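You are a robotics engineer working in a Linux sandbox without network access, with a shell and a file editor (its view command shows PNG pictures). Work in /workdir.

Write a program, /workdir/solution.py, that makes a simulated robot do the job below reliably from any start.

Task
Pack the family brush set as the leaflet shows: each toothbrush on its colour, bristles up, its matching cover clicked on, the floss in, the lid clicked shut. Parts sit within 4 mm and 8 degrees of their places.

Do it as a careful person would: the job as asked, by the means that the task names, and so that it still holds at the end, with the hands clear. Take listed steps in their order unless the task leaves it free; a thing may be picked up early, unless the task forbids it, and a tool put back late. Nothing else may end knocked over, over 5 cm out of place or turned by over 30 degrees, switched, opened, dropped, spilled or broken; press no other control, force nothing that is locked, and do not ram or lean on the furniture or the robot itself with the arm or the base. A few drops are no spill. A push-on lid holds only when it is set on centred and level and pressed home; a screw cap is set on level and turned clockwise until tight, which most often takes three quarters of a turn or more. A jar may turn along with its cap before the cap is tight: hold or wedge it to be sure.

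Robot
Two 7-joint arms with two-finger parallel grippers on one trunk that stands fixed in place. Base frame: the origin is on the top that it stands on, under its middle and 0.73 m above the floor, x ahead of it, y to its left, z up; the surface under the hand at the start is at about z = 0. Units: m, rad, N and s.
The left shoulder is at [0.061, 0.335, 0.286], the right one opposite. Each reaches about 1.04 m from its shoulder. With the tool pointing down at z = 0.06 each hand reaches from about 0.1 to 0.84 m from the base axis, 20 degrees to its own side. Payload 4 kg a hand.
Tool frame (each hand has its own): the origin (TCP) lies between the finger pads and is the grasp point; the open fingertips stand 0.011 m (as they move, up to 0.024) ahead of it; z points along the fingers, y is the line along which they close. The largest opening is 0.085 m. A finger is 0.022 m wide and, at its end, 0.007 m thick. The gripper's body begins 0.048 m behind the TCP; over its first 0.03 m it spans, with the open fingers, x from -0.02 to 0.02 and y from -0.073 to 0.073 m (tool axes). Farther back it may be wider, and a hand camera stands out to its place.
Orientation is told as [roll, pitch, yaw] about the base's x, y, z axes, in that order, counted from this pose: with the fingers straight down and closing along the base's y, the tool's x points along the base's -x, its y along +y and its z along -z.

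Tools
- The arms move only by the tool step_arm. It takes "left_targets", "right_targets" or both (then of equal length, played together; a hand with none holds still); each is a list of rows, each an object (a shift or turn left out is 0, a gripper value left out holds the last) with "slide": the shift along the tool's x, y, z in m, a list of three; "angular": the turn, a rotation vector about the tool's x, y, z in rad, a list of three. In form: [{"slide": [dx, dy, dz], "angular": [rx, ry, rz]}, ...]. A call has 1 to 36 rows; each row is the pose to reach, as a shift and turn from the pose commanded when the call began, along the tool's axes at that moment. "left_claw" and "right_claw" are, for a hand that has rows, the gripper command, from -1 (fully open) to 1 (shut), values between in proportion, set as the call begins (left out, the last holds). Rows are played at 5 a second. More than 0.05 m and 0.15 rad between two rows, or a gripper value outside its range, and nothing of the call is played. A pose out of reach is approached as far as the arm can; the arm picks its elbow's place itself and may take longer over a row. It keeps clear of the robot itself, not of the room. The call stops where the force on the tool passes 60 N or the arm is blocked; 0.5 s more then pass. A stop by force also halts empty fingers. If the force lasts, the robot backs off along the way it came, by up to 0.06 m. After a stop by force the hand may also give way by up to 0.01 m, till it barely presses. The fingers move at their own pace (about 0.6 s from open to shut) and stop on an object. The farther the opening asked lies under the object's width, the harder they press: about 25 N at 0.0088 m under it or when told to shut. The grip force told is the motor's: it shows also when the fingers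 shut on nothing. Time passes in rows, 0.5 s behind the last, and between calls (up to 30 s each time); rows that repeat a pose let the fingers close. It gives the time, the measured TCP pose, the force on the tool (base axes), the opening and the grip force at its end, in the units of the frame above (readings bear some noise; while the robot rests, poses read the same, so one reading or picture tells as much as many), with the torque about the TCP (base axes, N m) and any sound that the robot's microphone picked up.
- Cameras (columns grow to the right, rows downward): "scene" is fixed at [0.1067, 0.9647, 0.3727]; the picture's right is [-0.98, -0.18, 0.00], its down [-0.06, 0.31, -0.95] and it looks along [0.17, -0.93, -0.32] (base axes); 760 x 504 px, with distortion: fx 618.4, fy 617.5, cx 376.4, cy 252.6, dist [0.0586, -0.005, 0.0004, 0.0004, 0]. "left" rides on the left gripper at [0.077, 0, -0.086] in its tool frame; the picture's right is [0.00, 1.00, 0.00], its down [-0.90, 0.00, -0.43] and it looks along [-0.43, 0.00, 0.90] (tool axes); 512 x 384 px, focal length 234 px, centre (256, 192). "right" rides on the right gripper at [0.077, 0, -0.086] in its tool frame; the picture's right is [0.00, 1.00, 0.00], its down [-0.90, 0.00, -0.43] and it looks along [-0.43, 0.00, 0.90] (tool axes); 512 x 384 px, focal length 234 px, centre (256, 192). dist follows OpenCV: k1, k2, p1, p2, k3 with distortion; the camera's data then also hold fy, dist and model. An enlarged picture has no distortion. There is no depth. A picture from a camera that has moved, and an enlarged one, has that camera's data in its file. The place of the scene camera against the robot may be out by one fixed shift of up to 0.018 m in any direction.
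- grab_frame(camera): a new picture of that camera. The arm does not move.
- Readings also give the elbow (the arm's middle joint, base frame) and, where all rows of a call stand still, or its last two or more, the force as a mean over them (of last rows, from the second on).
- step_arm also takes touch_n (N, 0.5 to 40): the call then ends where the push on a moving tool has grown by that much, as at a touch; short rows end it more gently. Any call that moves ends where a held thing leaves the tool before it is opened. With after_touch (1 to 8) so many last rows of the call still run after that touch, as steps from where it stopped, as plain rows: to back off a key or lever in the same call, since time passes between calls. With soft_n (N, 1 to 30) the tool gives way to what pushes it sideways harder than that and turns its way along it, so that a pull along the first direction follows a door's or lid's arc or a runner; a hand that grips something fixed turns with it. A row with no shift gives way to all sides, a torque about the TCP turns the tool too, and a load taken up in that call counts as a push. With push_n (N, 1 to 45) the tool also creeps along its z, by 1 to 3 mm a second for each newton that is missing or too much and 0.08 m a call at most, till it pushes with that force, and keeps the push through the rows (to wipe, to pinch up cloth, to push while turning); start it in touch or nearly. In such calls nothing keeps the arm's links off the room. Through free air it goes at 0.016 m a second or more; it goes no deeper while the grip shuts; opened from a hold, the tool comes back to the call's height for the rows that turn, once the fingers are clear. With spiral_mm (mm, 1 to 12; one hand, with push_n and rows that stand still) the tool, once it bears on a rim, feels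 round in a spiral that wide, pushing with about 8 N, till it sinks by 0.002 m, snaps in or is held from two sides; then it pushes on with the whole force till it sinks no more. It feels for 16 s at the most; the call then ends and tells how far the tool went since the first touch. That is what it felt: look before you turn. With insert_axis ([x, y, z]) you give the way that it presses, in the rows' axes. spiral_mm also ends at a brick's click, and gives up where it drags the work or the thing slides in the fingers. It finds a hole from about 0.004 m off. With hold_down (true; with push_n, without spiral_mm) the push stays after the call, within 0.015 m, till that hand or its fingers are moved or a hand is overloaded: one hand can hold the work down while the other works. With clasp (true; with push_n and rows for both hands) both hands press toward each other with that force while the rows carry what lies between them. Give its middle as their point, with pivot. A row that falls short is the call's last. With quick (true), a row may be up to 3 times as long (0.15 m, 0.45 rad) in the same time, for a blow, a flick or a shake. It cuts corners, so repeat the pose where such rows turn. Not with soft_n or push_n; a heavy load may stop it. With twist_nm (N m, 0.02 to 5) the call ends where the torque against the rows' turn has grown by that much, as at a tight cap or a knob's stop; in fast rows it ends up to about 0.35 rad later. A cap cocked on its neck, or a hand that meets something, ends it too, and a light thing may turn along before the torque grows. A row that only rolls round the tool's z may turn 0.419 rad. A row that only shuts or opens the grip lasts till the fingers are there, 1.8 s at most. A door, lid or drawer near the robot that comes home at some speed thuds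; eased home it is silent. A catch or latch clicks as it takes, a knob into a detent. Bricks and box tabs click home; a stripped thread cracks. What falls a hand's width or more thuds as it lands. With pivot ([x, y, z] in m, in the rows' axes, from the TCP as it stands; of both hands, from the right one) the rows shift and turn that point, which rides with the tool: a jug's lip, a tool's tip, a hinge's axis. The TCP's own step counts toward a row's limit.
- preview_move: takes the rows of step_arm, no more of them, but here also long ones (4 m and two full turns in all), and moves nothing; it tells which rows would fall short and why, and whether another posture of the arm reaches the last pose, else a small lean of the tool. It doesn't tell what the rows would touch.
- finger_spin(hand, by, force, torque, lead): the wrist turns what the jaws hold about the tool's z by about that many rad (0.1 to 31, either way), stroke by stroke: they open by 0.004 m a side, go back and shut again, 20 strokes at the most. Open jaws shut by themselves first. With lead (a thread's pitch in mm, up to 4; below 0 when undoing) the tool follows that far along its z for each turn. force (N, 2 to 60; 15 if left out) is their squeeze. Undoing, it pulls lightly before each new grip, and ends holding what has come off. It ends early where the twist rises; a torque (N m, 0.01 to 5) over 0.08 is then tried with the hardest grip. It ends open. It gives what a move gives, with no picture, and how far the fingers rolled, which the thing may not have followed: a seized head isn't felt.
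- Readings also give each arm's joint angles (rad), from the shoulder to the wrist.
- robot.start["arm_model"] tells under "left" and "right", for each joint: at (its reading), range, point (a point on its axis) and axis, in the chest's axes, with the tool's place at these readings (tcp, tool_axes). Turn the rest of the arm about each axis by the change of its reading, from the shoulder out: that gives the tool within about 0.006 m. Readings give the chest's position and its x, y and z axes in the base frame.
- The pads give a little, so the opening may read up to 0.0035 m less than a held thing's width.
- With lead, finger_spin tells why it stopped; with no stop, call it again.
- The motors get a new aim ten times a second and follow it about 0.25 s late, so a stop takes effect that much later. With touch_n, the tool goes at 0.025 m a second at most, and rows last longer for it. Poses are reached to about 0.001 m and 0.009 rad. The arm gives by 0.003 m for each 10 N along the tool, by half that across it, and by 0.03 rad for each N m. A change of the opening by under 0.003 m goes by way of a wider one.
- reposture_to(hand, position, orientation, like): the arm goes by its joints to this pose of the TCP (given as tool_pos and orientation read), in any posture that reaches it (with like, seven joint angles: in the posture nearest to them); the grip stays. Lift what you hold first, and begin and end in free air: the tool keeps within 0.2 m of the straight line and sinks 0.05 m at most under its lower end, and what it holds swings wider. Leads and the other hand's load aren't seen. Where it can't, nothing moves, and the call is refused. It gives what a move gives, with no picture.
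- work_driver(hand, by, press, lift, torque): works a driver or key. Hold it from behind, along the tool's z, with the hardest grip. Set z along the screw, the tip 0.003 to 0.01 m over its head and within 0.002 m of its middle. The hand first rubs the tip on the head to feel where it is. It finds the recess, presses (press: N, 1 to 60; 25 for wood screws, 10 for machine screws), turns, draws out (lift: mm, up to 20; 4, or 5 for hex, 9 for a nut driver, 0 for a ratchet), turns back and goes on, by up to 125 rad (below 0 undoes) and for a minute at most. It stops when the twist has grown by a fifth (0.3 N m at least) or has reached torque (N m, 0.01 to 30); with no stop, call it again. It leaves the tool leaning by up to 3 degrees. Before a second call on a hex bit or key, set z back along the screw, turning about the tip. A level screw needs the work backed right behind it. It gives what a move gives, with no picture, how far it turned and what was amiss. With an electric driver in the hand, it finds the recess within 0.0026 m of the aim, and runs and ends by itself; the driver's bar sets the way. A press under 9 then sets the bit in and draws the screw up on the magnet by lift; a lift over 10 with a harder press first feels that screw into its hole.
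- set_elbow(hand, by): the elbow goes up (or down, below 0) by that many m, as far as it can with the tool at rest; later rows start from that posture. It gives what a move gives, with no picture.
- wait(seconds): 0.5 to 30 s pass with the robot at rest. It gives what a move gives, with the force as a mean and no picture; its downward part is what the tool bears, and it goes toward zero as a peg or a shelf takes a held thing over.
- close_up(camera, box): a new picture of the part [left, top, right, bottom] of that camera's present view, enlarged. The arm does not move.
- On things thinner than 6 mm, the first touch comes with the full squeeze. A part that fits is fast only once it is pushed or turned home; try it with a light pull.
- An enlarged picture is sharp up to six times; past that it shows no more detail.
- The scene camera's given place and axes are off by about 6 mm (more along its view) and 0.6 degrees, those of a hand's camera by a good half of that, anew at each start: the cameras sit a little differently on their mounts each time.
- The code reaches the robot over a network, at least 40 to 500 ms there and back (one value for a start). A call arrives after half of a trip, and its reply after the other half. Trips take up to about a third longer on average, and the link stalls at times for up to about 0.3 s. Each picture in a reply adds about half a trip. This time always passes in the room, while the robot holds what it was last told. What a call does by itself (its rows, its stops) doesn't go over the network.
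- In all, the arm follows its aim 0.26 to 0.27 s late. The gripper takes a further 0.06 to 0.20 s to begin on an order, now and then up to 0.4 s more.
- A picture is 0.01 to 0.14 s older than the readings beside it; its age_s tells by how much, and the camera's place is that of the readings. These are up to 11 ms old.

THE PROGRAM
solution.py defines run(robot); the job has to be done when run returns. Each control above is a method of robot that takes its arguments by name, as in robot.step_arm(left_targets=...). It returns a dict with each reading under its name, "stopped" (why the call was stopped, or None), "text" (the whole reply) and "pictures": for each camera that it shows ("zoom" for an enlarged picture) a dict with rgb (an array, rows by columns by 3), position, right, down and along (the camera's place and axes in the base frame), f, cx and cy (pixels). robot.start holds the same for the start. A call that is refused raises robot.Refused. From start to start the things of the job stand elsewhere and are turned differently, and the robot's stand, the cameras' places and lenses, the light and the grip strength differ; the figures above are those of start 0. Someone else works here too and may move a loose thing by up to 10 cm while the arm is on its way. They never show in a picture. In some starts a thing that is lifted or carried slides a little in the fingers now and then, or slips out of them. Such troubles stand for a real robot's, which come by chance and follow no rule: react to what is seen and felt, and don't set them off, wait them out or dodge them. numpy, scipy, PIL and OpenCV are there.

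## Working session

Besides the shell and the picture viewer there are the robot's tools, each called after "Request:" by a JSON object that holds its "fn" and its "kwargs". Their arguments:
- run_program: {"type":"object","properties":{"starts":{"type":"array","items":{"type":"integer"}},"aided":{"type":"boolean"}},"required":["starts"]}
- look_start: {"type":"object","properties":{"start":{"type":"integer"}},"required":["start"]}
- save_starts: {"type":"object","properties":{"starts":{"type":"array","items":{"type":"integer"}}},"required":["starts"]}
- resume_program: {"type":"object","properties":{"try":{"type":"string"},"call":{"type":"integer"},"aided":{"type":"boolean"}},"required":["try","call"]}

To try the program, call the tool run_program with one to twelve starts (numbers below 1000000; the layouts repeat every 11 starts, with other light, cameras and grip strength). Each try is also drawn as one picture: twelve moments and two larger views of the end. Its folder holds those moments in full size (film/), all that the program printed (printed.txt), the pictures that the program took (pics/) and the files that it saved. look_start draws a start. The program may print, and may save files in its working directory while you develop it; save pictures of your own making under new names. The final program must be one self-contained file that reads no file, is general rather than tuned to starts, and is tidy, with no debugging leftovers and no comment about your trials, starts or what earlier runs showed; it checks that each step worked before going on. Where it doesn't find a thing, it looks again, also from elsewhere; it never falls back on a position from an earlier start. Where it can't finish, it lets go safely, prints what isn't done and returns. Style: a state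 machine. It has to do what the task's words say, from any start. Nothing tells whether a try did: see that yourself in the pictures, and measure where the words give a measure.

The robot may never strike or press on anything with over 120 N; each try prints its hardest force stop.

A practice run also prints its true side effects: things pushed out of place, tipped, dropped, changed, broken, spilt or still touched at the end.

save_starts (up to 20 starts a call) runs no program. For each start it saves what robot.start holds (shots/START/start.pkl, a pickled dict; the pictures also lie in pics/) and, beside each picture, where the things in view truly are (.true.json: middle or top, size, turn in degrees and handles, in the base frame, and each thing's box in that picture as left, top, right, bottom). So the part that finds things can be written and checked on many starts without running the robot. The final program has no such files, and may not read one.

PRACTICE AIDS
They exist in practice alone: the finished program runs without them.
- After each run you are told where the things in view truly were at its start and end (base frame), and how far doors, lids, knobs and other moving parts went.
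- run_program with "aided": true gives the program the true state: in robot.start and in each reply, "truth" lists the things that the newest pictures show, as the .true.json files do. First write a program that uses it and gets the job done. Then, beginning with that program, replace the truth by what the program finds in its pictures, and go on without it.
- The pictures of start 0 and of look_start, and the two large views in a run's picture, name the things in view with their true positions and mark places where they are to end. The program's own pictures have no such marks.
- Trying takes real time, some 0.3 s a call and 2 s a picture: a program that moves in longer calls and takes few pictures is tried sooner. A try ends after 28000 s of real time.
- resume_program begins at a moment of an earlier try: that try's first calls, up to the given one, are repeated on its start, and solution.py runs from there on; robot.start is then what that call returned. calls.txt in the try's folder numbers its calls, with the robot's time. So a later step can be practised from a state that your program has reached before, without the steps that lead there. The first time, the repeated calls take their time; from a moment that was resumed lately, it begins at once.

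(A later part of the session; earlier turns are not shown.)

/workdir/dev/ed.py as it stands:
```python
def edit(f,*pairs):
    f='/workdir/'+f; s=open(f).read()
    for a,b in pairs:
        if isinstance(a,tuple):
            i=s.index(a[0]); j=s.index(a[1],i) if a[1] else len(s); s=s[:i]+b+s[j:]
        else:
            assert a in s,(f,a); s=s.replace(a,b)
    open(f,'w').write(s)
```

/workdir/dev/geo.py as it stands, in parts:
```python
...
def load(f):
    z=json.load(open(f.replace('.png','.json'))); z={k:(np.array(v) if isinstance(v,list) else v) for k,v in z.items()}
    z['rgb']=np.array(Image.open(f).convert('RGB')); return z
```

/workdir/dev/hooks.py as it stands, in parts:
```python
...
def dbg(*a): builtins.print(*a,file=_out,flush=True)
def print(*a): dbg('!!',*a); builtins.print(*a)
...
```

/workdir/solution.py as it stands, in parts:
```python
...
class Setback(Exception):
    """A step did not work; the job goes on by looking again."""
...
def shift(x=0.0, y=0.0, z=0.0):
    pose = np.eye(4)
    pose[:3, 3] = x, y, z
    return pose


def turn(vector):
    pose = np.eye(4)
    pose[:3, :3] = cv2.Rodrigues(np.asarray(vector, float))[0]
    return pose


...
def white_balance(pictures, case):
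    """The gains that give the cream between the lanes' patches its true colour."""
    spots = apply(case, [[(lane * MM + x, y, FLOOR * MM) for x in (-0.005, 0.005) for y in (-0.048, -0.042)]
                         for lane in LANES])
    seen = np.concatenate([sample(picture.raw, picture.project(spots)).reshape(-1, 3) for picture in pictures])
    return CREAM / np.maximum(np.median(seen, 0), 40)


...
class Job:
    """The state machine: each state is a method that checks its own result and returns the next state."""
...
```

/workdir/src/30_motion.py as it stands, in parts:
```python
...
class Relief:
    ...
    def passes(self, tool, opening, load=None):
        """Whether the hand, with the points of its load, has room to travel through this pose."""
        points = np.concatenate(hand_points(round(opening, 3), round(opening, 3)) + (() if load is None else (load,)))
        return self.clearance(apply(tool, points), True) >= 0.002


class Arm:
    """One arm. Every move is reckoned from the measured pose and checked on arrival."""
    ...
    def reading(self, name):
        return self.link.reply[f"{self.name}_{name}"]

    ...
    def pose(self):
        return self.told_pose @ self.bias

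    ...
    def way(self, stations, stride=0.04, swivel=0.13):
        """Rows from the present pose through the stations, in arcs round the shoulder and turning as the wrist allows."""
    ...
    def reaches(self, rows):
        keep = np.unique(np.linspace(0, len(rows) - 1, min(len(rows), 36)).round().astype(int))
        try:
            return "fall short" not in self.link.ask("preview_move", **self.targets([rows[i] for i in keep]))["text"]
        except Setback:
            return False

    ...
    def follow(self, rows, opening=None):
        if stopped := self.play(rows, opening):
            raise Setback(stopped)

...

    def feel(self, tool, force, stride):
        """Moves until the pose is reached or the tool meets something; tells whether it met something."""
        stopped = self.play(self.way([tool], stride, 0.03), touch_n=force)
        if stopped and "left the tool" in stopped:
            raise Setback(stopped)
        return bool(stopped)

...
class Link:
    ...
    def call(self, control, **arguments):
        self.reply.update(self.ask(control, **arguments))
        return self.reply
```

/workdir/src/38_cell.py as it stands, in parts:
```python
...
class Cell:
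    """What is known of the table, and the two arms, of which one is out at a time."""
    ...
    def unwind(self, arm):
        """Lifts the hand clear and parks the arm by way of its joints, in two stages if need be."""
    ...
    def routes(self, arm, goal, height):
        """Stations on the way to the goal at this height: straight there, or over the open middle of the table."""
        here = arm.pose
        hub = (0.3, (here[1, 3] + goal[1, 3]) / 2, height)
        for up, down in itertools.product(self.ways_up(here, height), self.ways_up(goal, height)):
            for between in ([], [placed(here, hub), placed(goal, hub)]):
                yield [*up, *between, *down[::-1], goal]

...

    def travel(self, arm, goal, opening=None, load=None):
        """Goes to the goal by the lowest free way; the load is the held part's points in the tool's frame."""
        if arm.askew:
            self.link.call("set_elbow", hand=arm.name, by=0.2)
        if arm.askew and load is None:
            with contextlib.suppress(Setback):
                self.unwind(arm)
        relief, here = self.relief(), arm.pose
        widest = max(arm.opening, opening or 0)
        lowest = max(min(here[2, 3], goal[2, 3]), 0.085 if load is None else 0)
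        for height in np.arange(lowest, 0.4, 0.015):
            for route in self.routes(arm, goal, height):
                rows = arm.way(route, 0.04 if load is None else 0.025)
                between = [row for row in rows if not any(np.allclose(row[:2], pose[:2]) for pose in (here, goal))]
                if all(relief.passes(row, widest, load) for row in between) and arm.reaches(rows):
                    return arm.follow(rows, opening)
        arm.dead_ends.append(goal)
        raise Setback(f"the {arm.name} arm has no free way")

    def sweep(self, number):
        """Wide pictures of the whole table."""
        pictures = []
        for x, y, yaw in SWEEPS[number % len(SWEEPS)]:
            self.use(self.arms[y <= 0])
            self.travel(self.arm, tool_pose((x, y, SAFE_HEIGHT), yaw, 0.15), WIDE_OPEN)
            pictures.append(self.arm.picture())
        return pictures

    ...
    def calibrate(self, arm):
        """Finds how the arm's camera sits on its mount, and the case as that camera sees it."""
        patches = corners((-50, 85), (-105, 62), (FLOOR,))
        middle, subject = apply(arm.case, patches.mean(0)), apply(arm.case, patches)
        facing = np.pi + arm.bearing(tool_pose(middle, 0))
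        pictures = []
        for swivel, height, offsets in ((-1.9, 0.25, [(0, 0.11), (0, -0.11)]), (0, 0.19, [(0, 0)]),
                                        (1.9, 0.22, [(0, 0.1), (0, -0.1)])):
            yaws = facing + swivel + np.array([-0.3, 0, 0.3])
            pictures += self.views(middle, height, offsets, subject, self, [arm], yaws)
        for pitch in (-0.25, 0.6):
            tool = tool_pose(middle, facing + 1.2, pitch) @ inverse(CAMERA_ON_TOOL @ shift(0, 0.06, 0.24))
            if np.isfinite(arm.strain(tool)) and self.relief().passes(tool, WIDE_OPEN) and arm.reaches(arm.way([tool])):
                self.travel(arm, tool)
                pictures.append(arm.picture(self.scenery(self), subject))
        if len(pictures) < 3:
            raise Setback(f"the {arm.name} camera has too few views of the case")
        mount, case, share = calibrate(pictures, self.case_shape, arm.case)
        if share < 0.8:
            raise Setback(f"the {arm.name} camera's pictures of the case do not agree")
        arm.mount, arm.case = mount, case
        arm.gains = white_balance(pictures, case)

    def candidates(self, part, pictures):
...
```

View /tmp/m.png

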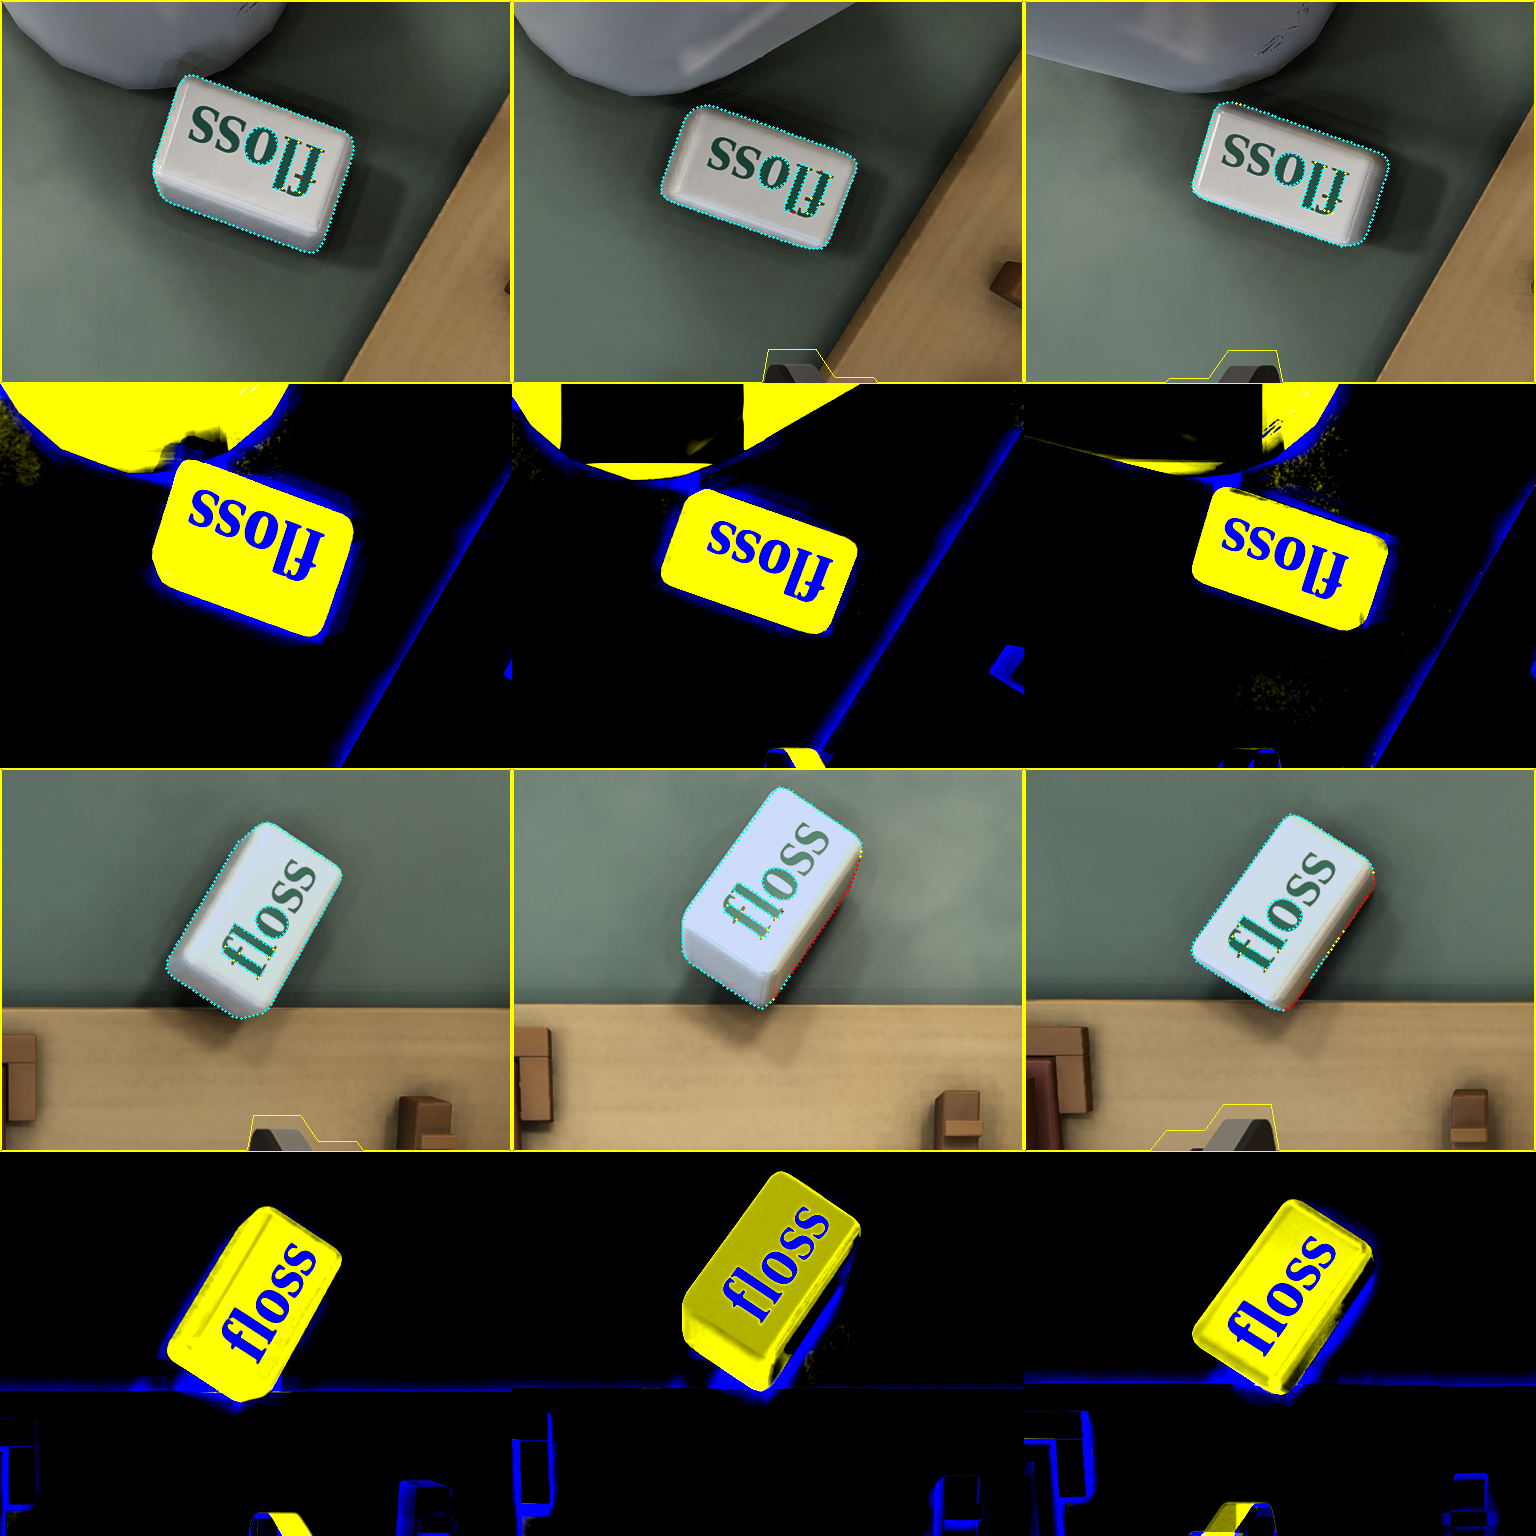

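```bash
cd /workdir && cat > /tmp/e.py <<'EOF'
from ed import edit
edit('src/38_cell.py',
 ('''        arm.gains = white_balance(pictures, case)
''','''        if not any(part.tried for part in self.parts):      # later on, the brushes shade the cream
            arm.gains = white_balance(pictures, case)
'''),
 (('''    def travel(self''','''    def sweep('''),
  '''    def free_way(self, arm, goal, opening, load):
        """The rows of the lowest free way to the goal, or None."""
        relief, here = self.relief(), arm.pose
        lowest = max(min(here[2, 3], goal[2, 3]), 0.085 if load is None else 0)
        for height in np.arange(lowest, 0.4, 0.015):
            for route in self.routes(arm, goal, height):
                rows = arm.way(route, 0.04 if load is None else 0.025)
                between = [row for row in rows if not any(np.allclose(row[:2], pose[:2]) for pose in (here, goal))]
                if all(relief.passes(row, opening, load) for row in between) and arm.reaches(rows):
                    return rows
        return None

    def travel(self, arm, goal, opening=None, load=None):
        """Goes to the goal, with the elbow upright if there is room; the load is the held part's points on the tool."""
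        lifted = arm.lift_elbow(0.2) if arm.askew else 0
        if arm.askew and load is None:
            lifted = 0
            with contextlib.suppress(Setback):
                self.unwind(arm)
        widest = max(arm.opening, opening or 0)
        if not (rows := self.free_way(arm, goal, widest, load)) and lifted:
            arm.lift_elbow(-lifted)
            rows = self.free_way(arm, goal, widest, load)
        if not rows:
            arm.dead_ends.append(goal)
            raise Setback(f"the {arm.name} arm has no free way")
        arm.follow(rows, opening)

'''))
edit('src/30_motion.py',
 ('''    def feel(self, tool''','''    def lift_elbow(self, height):
        """Lifts the elbow by up to this height, with the tool at rest; returns how far it went."""
        before = self.reading("elbow")[2]
        self.link.call("set_elbow", hand=self.name, by=float(height))
        return self.reading("elbow")[2] - before

    def feel(self, tool'''))
EOF
./py /tmp/e.py && cat >> dev/hooks.py <<'EOF'
_le=Arm.lift_elbow
def lift_elbow(self,h):
    q=self.reading('joint angles'); e=self.reading('elbow'); r=_le(self,h); dbg('   elbow',self.name,round(h,3),round(r,3),q,e,'->',self.reading('joint angles'),self.reading('elbow')); return r
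Arm.lift_elbow=lift_elbow
EOF
cat > /tmp/pre.py <<'EOF'
import pickle,numpy as np
d=pickle.load(open('/workdir/runs/045_start5010/log.pkl','rb'))
print("MOUNTS=",{k:v.tolist() for k,v in d['mounts'].items()}); print("CASES=",{k:v.tolist() for k,v in d['cases'].items()})
print('''
def preset(self,arm): arm.mount,arm.case,arm.gains=np.array(MOUNTS[arm.name]),np.array(CASES[arm.name]),np.array([.9,.96,1.04])
Cell.calibrate=preset
_c2=Job.calibrate
def calibrate_hinted(self):
    st=_c2(self)
    for p in self.cell.parts:
        if p.name=='lid': p.pose=shift(.36,-.22,.0466)@turn(np.radians(-85)*Z)
        if p.name=='floss': p.hint=shift(.121,.284,.009)@turn(np.radians(-169)*Z)
    return st
Job.calibrate=calibrate_hinted
''')
EOF
./build; awk 'length>125' src/*.py; (echo "STOP_AFTER=2; UNTIL='floss'"; cat dev/resume.py; python3 /tmp/pre.py) >> solution.py; python3 -m py_compile solution.py; grep -c set_elbow runs/042_start*/calls.txt
```

```text
runs/042_start5000/calls.txt:18
runs/042_start5001/calls.txt:24
runs/042_start5002/calls.txt:16
runs/042_start5003/calls.txt:13
runs/042_start5004/calls.txt:17
runs/042_start5005/calls.txt:17
runs/042_start5006/calls.txt:16
runs/042_start5007/calls.txt:17
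runs/042_start5008/calls.txt:19
runs/042_start5009/calls.txt:9
runs/042_start5010/calls.txt:43
runs/042_start5011/calls.txt:10
```

Request:
{"fn": "resume_program", "kwargs": {"try": "042_start5010", "call": 575, "aided": true}}

```text
start 5010: the program ran to its end; ended at 994 s after 133 calls; force stops 0; side effects: none; picture: runs/046_start5010/film.png
truly, at the start (base frame, m): blue toothbrush middle [0.265, 0.329, 0.026], turned -90.0 degrees; pink toothbrush middle [0.365, 0.329, 0.026], turned -90.0 degrees; green toothbrush middle [0.215, 0.329, 0.026], turned -90.0 degrees; orange toothbrush middle [0.315, 0.329, 0.026], turned -90.0 degrees; floss dispenser middle [0.161, 0.242, 0.017], turned -150.0 degrees; blue head cover middle [0.187, -0.12, 0.017], turned 5.0 degrees; pink head cover middle [0.181, 0.354, 0.017], turned -69.0 degrees; green head cover middle [0.334, 0.209, 0.017], turned -13.0 degrees; orange head cover middle [0.466, 0.192, 0.011], turned -65.0 degrees; brush case lid middle [0.36, -0.22, 0.032], turned -85.0 degrees; brush case middle [0.275, 0.07, 0.019], turned -90.0 degrees; brush set board middle [0.31, 0.07, 0.012], turned -90.0 degrees; brush set leaflet middle [0.61, 0.059, 0.133], turned -90.0 degrees; slip printer middle [0.425, 0.84, 0.064], turned -90.0 degrees; blue plug middle [0.258, 0.772, 0.006], turned -90.0 degrees
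truly, at the end (base frame, m): blue toothbrush middle [0.338, 0.07, 0.026], turned -90.0 degrees; pink toothbrush middle [0.308, 0.069, 0.026], turned -90.0 degrees; green toothbrush middle [0.278, 0.068, 0.026], turned -90.0 degrees; orange toothbrush middle [0.248, 0.07, 0.026], turned -90.0 degrees; floss dispenser middle [0.213, 0.07, 0.023], turned -90.0 degrees; blue head cover middle [0.338, -0.007, 0.028], turned 91.0 degrees; pink head cover middle [0.307, -0.008, 0.028], turned 90.0 degrees; green head cover middle [0.278, -0.008, 0.028], turned -90.0 degrees; orange head cover middle [0.247, -0.007, 0.028], turned 90.0 degrees; brush case lid middle [0.36, -0.22, 0.032], turned -85.0 degrees; brush case middle [0.275, 0.07, 0.019], turned -90.0 degrees; brush set board middle [0.31, 0.07, 0.012], turned -90.0 degrees; brush set leaflet middle [0.61, 0.059, 0.133], turned -90.0 degrees
```

```bash
cd /workdir && grep -v "  step" runs/046_start5010/debug.txt | cut -c1-300 | awk '/preview/{n++; if(n>12) next} !/preview/{n=0} {print}' | head -150
```

```text
SURVEY  call 0 t 829
   elbow left 0.2 0.057 [1.196, -0.569, 1.03, 1.955, 0.518, 1.367, -0.278] [-0.0151, 0.5394, 0.6408] -> [0.476, -0.208, 0.785, 1.953, 0.106, 1.197, 0.279] [-0.0105, 0.3726, 0.6983]
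   unwind left [0.476, -0.208, 0.785, 1.953, 0.106, 1.197, 0.279] [-1.084, 0.225, 0.033, 1.559, -0.007, 1.354, 0.017] 6
resumed with ['orange brush', 'green brush', 'pink brush', 'blue brush', 'orange cover', 'green cover', 'pink cover', 'blue cover']
CALIBRATE  call 20 t 867
SEARCH floss call 20 t 867
      preview 21 ['right_targets'] (row 29: the arm would meet the other arm; short by 0.025 m and 0.0 rad; another posture of the arm reaches the last pos
      preview 22 ['right_targets'] (row 33: the arm would meet the other arm; short by 0.025 m and 0.0 rad; another posture of the arm reaches the last pos
      preview 23 ['right_targets'] (row 31: the arm would meet the robot's body; short by 0.033 m and 0.0 rad; no clear posture reaches the last pose from 
      preview 24 ['right_targets'] (row 35: the arm would meet the robot's body; short by 0.031 m and 0.0 rad; no clear posture reaches the last pose from 
      preview 25 ['right_targets'] (row 30: the arm would meet the other arm; short by 0.03 m and 0.0 rad; another posture of the arm reaches the last pose
      preview 26 ['right_targets'] (row 34: the arm would meet the other arm; short by 0.055 m and 0.0 rad; another posture of the arm reaches the last pos
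   examine floss pics [4, 5, 6] [120.5 284.    8.5] yaw -169.2 tilt 0.0 share 0.91/620 TRUE [121. 284.   9.] yaw -169.0 tilt 0
      preview 37 ['right_targets'] (row 11: the arm would meet the other arm; short by 0.002 m and 0.105 rad; no clear posture reaches the last pose from h
      preview 38 ['right_targets'] (row 32: the arm would meet the other arm; short by 0.008 m and 0.0 rad; no clear posture reaches the last pose from her
      preview 39 ['right_targets'] (row 35: the arm would meet the robot's body; short by 0.023 m and 0.0 rad; no clear posture reaches the last pose from 
      preview 40 ['right_targets'] (row 35: the arm would meet the robot's body; short by 0.009 m and 0.0 rad; no clear posture reaches the last pose from 
      preview 41 ['right_targets'] (row 29: the arm would meet the other arm; short by 0.002 m and 0.07 rad; no clear posture reaches the last pose from he
      preview 42 ['right_targets'] (row 32: the arm would meet the other arm; short by 0.008 m and 0.0 rad; no clear posture reaches the last pose from her
      preview 43 ['right_targets'] (row 35: the arm would meet the robot's body; short by 0.021 m and 0.0 rad; no clear posture reaches the last pose from 
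      preview 44 ['right_targets'] (row 35: the arm would meet the robot's body; short by 0.011 m and 0.0 rad; no clear posture reaches the last pose from 
      preview 45 ['right_targets'] (row 24: the arm would meet the robot's body; short by 0.022 m and 0.0 rad; no clear posture reaches the last pose from 
      preview 46 ['right_targets'] (row 17: joint 4 at its end (1 is at the shoulder); short by 0.001 m and 0.14 rad; no clear posture reaches the last pos
      preview 47 ['right_targets'] (row 26: the arm would meet the robot's body; short by 0.021 m and 0.0 rad; no clear posture reaches the last pose from 
      preview 48 ['right_targets'] (row 17: joint 4 at its end (1 is at the shoulder); short by 0.001 m and 0.14 rad; no clear posture reaches the last pos
   plan right cost 3.0 grip [ 0.  15.5 15.5] z [-0.0, -0.71, -0.71] x [-0.0, -0.71, 0.71] w 48 open 64 to [410.  -10.1  19.2] yaw 90.0 tilt 0.0 (26 calls)
PICK floss call 62 t 882
   pick floss pics [7] [-0.2 -0.3  0. ] rot [-0.  -0.  -0.1] share 0.98/199 TRUE [121. 284.   9.] yaw -169.0 tilt 0 bias [-1.1  0.8  0.4]
SET_ASIDE floss call 71 t 911
      preview 72 ['right_targets'] (row 1: the arm would meet the robot's body; short by 0.023 m and 0.0 rad; another posture of the arm reaches the last p
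      preview 73 ['right_targets'] (row 1: the arm would meet the robot's body; short by 0.023 m and 0.0 rad; another posture of the arm reaches the last p
SEARCH floss call 78 t 925
   examine floss pics [8, 9, 10] [409.7 -10.4  18.4] yaw 90.2 tilt 0.0 share 0.97/625 TRUE [410. -11.  19.] yaw 90.0 tilt 0
      preview 90 ['right_targets'] (row 27: joint 6, 7 at its end (1 is at the shoulder); short by 0.006 m and 0.087 rad; another posture of the arm reache
      preview 91 ['right_targets'] (row 28: joint 6, 7 at its end (1 is at the shoulder); short by 0.006 m and 0.087 rad; another posture of the arm reache
      preview 92 ['right_targets'] (row 19: joint 6, 7 at its end (1 is at the shoulder); short by 0.002 m and 0.105 rad; another posture of the arm reache
      preview 93 ['right_targets'] (row 22: joint 6, 7 at its end (1 is at the shoulder); short by 0.002 m and 0.105 rad; another posture of the arm reache
   plan left cost 0.6 grip [ 0.  0. 19.] z [0.0, 0.0, -1.0] x [-0.0, -1.0, 0.0] w 48 open 64 SEAT (9 calls)
PICK floss call 97 t 945
   pick floss pics [11] [-1.2  0.4  0. ] rot [-0.   0.   0.1] share 0.94/194 TRUE [410. -11.  19.] yaw 90.0 tilt 0 bias [-0.   0.6 -0.2]
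SEAT floss call 105 t 961
   in hand: chosen [-0.1 -0.   0. ] rot [-0.  0. -0.] ['0.89', '0.90', '0.89', '0.91'] slid [-0.1 -0.2  0.2] rot [-0.8  0.  -0. ] pic 12 est [212.9  67.3  51.9] yaw -89.8 tilt 0.2 TRUE [213.  68.  53.] yaw -90.0 tilt 0
VERIFY floss call 118 t 982
   elbow left 0.2 0.087 [0.255, 0.82, -1.18, 2.276, 1.112, 0.862, 0.934] [0.355, 0.2638, 0.5757] -> [0.78, 0.475, -0.337, 2.292, 0.387, 0.426, 1.698] [0.1974, 0.2007, 0.6623]
   verify case pics [13, 14, 15] [-0.3 -0.1  0. ] rot [-0.  -0.   0.1] share 0.76/892 
   verify floss pics [13, 14, 15] seat[ 0.3 -0.2  0.6] rot [-0.   0.  -0.8] share 0.89/232 TRUE [213.  70.  23.] yaw -90.0 tilt 0
   verify covered blue brush pics [13, 14, 15] seat[ 0.3 -0.1  0.4] rot [-4.7 -0.4  0.7] share 0.89/393 TRUE [338.  70.  26.] yaw -90.0 tilt 0
calls 129 pics 16 clock 993.7 real 250
```

```bash
cd /workdir && cat > /tmp/e.py <<'EOF'
from ed import edit
edit('src/38_cell.py',('''load)) and lifted:''','''load)) and lifted > 0.02:'''))
EOF
./py /tmp/e.py && ./build final && awk 'length>125' solution.py; rm -rf keep/src_i; cp -r src keep/src_i; cp solution.py keep/final_3.py; diff keep/final_2.py solution.py
```

```text
815a816,821
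>     def lift_elbow(self, height):
>         """Lifts the elbow by up to this height, with the tool at rest; returns how far it went."""
>         before = self.reading("elbow")[2]
>         self.link.call("set_elbow", hand=self.name, by=float(height))
>         return self.reading("elbow")[2] - before
> 
1028a1035
>     misses: int = 0             # grips in a row that did not hold it
1085a1093
> CLEAR_OF_POSTS = 0.18
1100a1109
>         self.feet = [np.zeros(3), *(arm.shoulder * (1, 1, 0) for arm in self.arms)]
1105,1106c1114
<         solids = [oval(around(0, width), around(0, width), height) + (*foot[:2], 0) for width, height in POSTS
<                   for foot in (np.zeros(3), *(arm.shoulder for arm in self.arms))]
---
>         solids = [oval(around(0, width), around(0, width), height) + foot for width, height in POSTS for foot in self.feet]
1123c1131
<         ways_up = [arm.way([raised(here, max(SAFE_HEIGHT - here[2, 3], 0))]), arm.way([raised(here, 0.015), between])]
---
>         ways_up = [*map(arm.way, self.ways_up(here, SAFE_HEIGHT)), arm.way([raised(here, 0.015), between])]
1143a1152,1159
>     def ways_up(self, pose, height):
>         """Stations from the pose to the height: straight up or, close to one of the robot's posts, away from it first."""
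>         rise = max(height - pose[2, 3], 0)
>         yield [raised(pose, rise)]
>         away = min((pose[:3, 3] * (1, 1, 0) - foot for foot in self.feet), key=np.linalg.norm)
>         if (lack := CLEAR_OF_POSTS - np.linalg.norm(away)) > 0.02:
>             yield [shift(*lack * unit(away) + lift * Z) @ pose for lift in (min(rise, 0.04), rise)]
> 
1147d1162
<         start, end = (raised(pose, max(height - pose[2, 3], 0)) for pose in (here, goal))
1149c1164,1166
<         return [start, end, goal], [start, placed(here, hub), placed(goal, hub), end, goal]
---
>         for up, down in itertools.product(self.ways_up(here, height), self.ways_up(goal, height)):
>             for between in ([], [placed(here, hub), placed(goal, hub)]):
>                 yield [*up, *between, *down[::-1], goal]
1156,1162c1173,1174
<     def travel(self, arm, goal, opening=None, load=None):
<         """Goes to the goal by the lowest free way; the load is the held part's points in the tool's frame."""
<         if arm.askew:
<             self.link.call("set_elbow", hand=arm.name, by=0.2)
<         if arm.askew and load is None:
<             with contextlib.suppress(Setback):
<                 self.unwind(arm)
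---
>     def free_way(self, arm, goal, opening, load):
>         """The rows of the lowest free way to the goal, or None."""
1164d1175
<         widest = max(arm.opening, opening or 0)
1170,1173c1181,1199
<                 if all(relief.passes(row, widest, load) for row in between) and arm.reaches(rows):
<                     return arm.follow(rows, opening)
<         arm.dead_ends.append(goal)
<         raise Setback(f"the {arm.name} arm has no free way")
---
>                 if all(relief.passes(row, opening, load) for row in between) and arm.reaches(rows):
>                     return rows
>         return None
> 
>     def travel(self, arm, goal, opening=None, load=None):
>         """Goes to the goal, with the elbow upright if there is room; the load is the held part's points on the tool."""
>         lifted = arm.lift_elbow(0.2) if arm.askew else 0
>         if arm.askew and load is None:
>             lifted = 0
>             with contextlib.suppress(Setback):
>                 self.unwind(arm)
>         widest = max(arm.opening, opening or 0)
>         if not (rows := self.free_way(arm, goal, widest, load)) and lifted > 0.02:
>             arm.lift_elbow(-lifted)
>             rows = self.free_way(arm, goal, widest, load)
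>         if not rows:
>             arm.dead_ends.append(goal)
>             raise Setback(f"the {arm.name} arm has no free way")
>         arm.follow(rows, opening)
1233c1259,1260
<         arm.gains = white_balance(pictures, case)
---
>         if not any(part.tried for part in self.parts):      # later on, the brushes shade the cream
>             arm.gains = white_balance(pictures, case)
1488c1515
< MOST_SURVEYS, MOST_ATTEMPTS, MOST_SETBACKS = 6, 20, 60
---
> MOST_SURVEYS, MOST_MISSES, MOST_ATTEMPTS, MOST_SETBACKS = 6, 3, 20, 60
1614a1642,1644
>         if part.misses >= MOST_MISSES:
>             part.misses, part.trapped = 0, True
>             return State.MAKE_ROOM
1642c1672,1673
<         self.held, part.trapped = self.close_on(plan, self.source), False
---
>         part.misses += 1
>         self.held, part.misses, part.trapped = self.close_on(plan, self.source), 0, False
```

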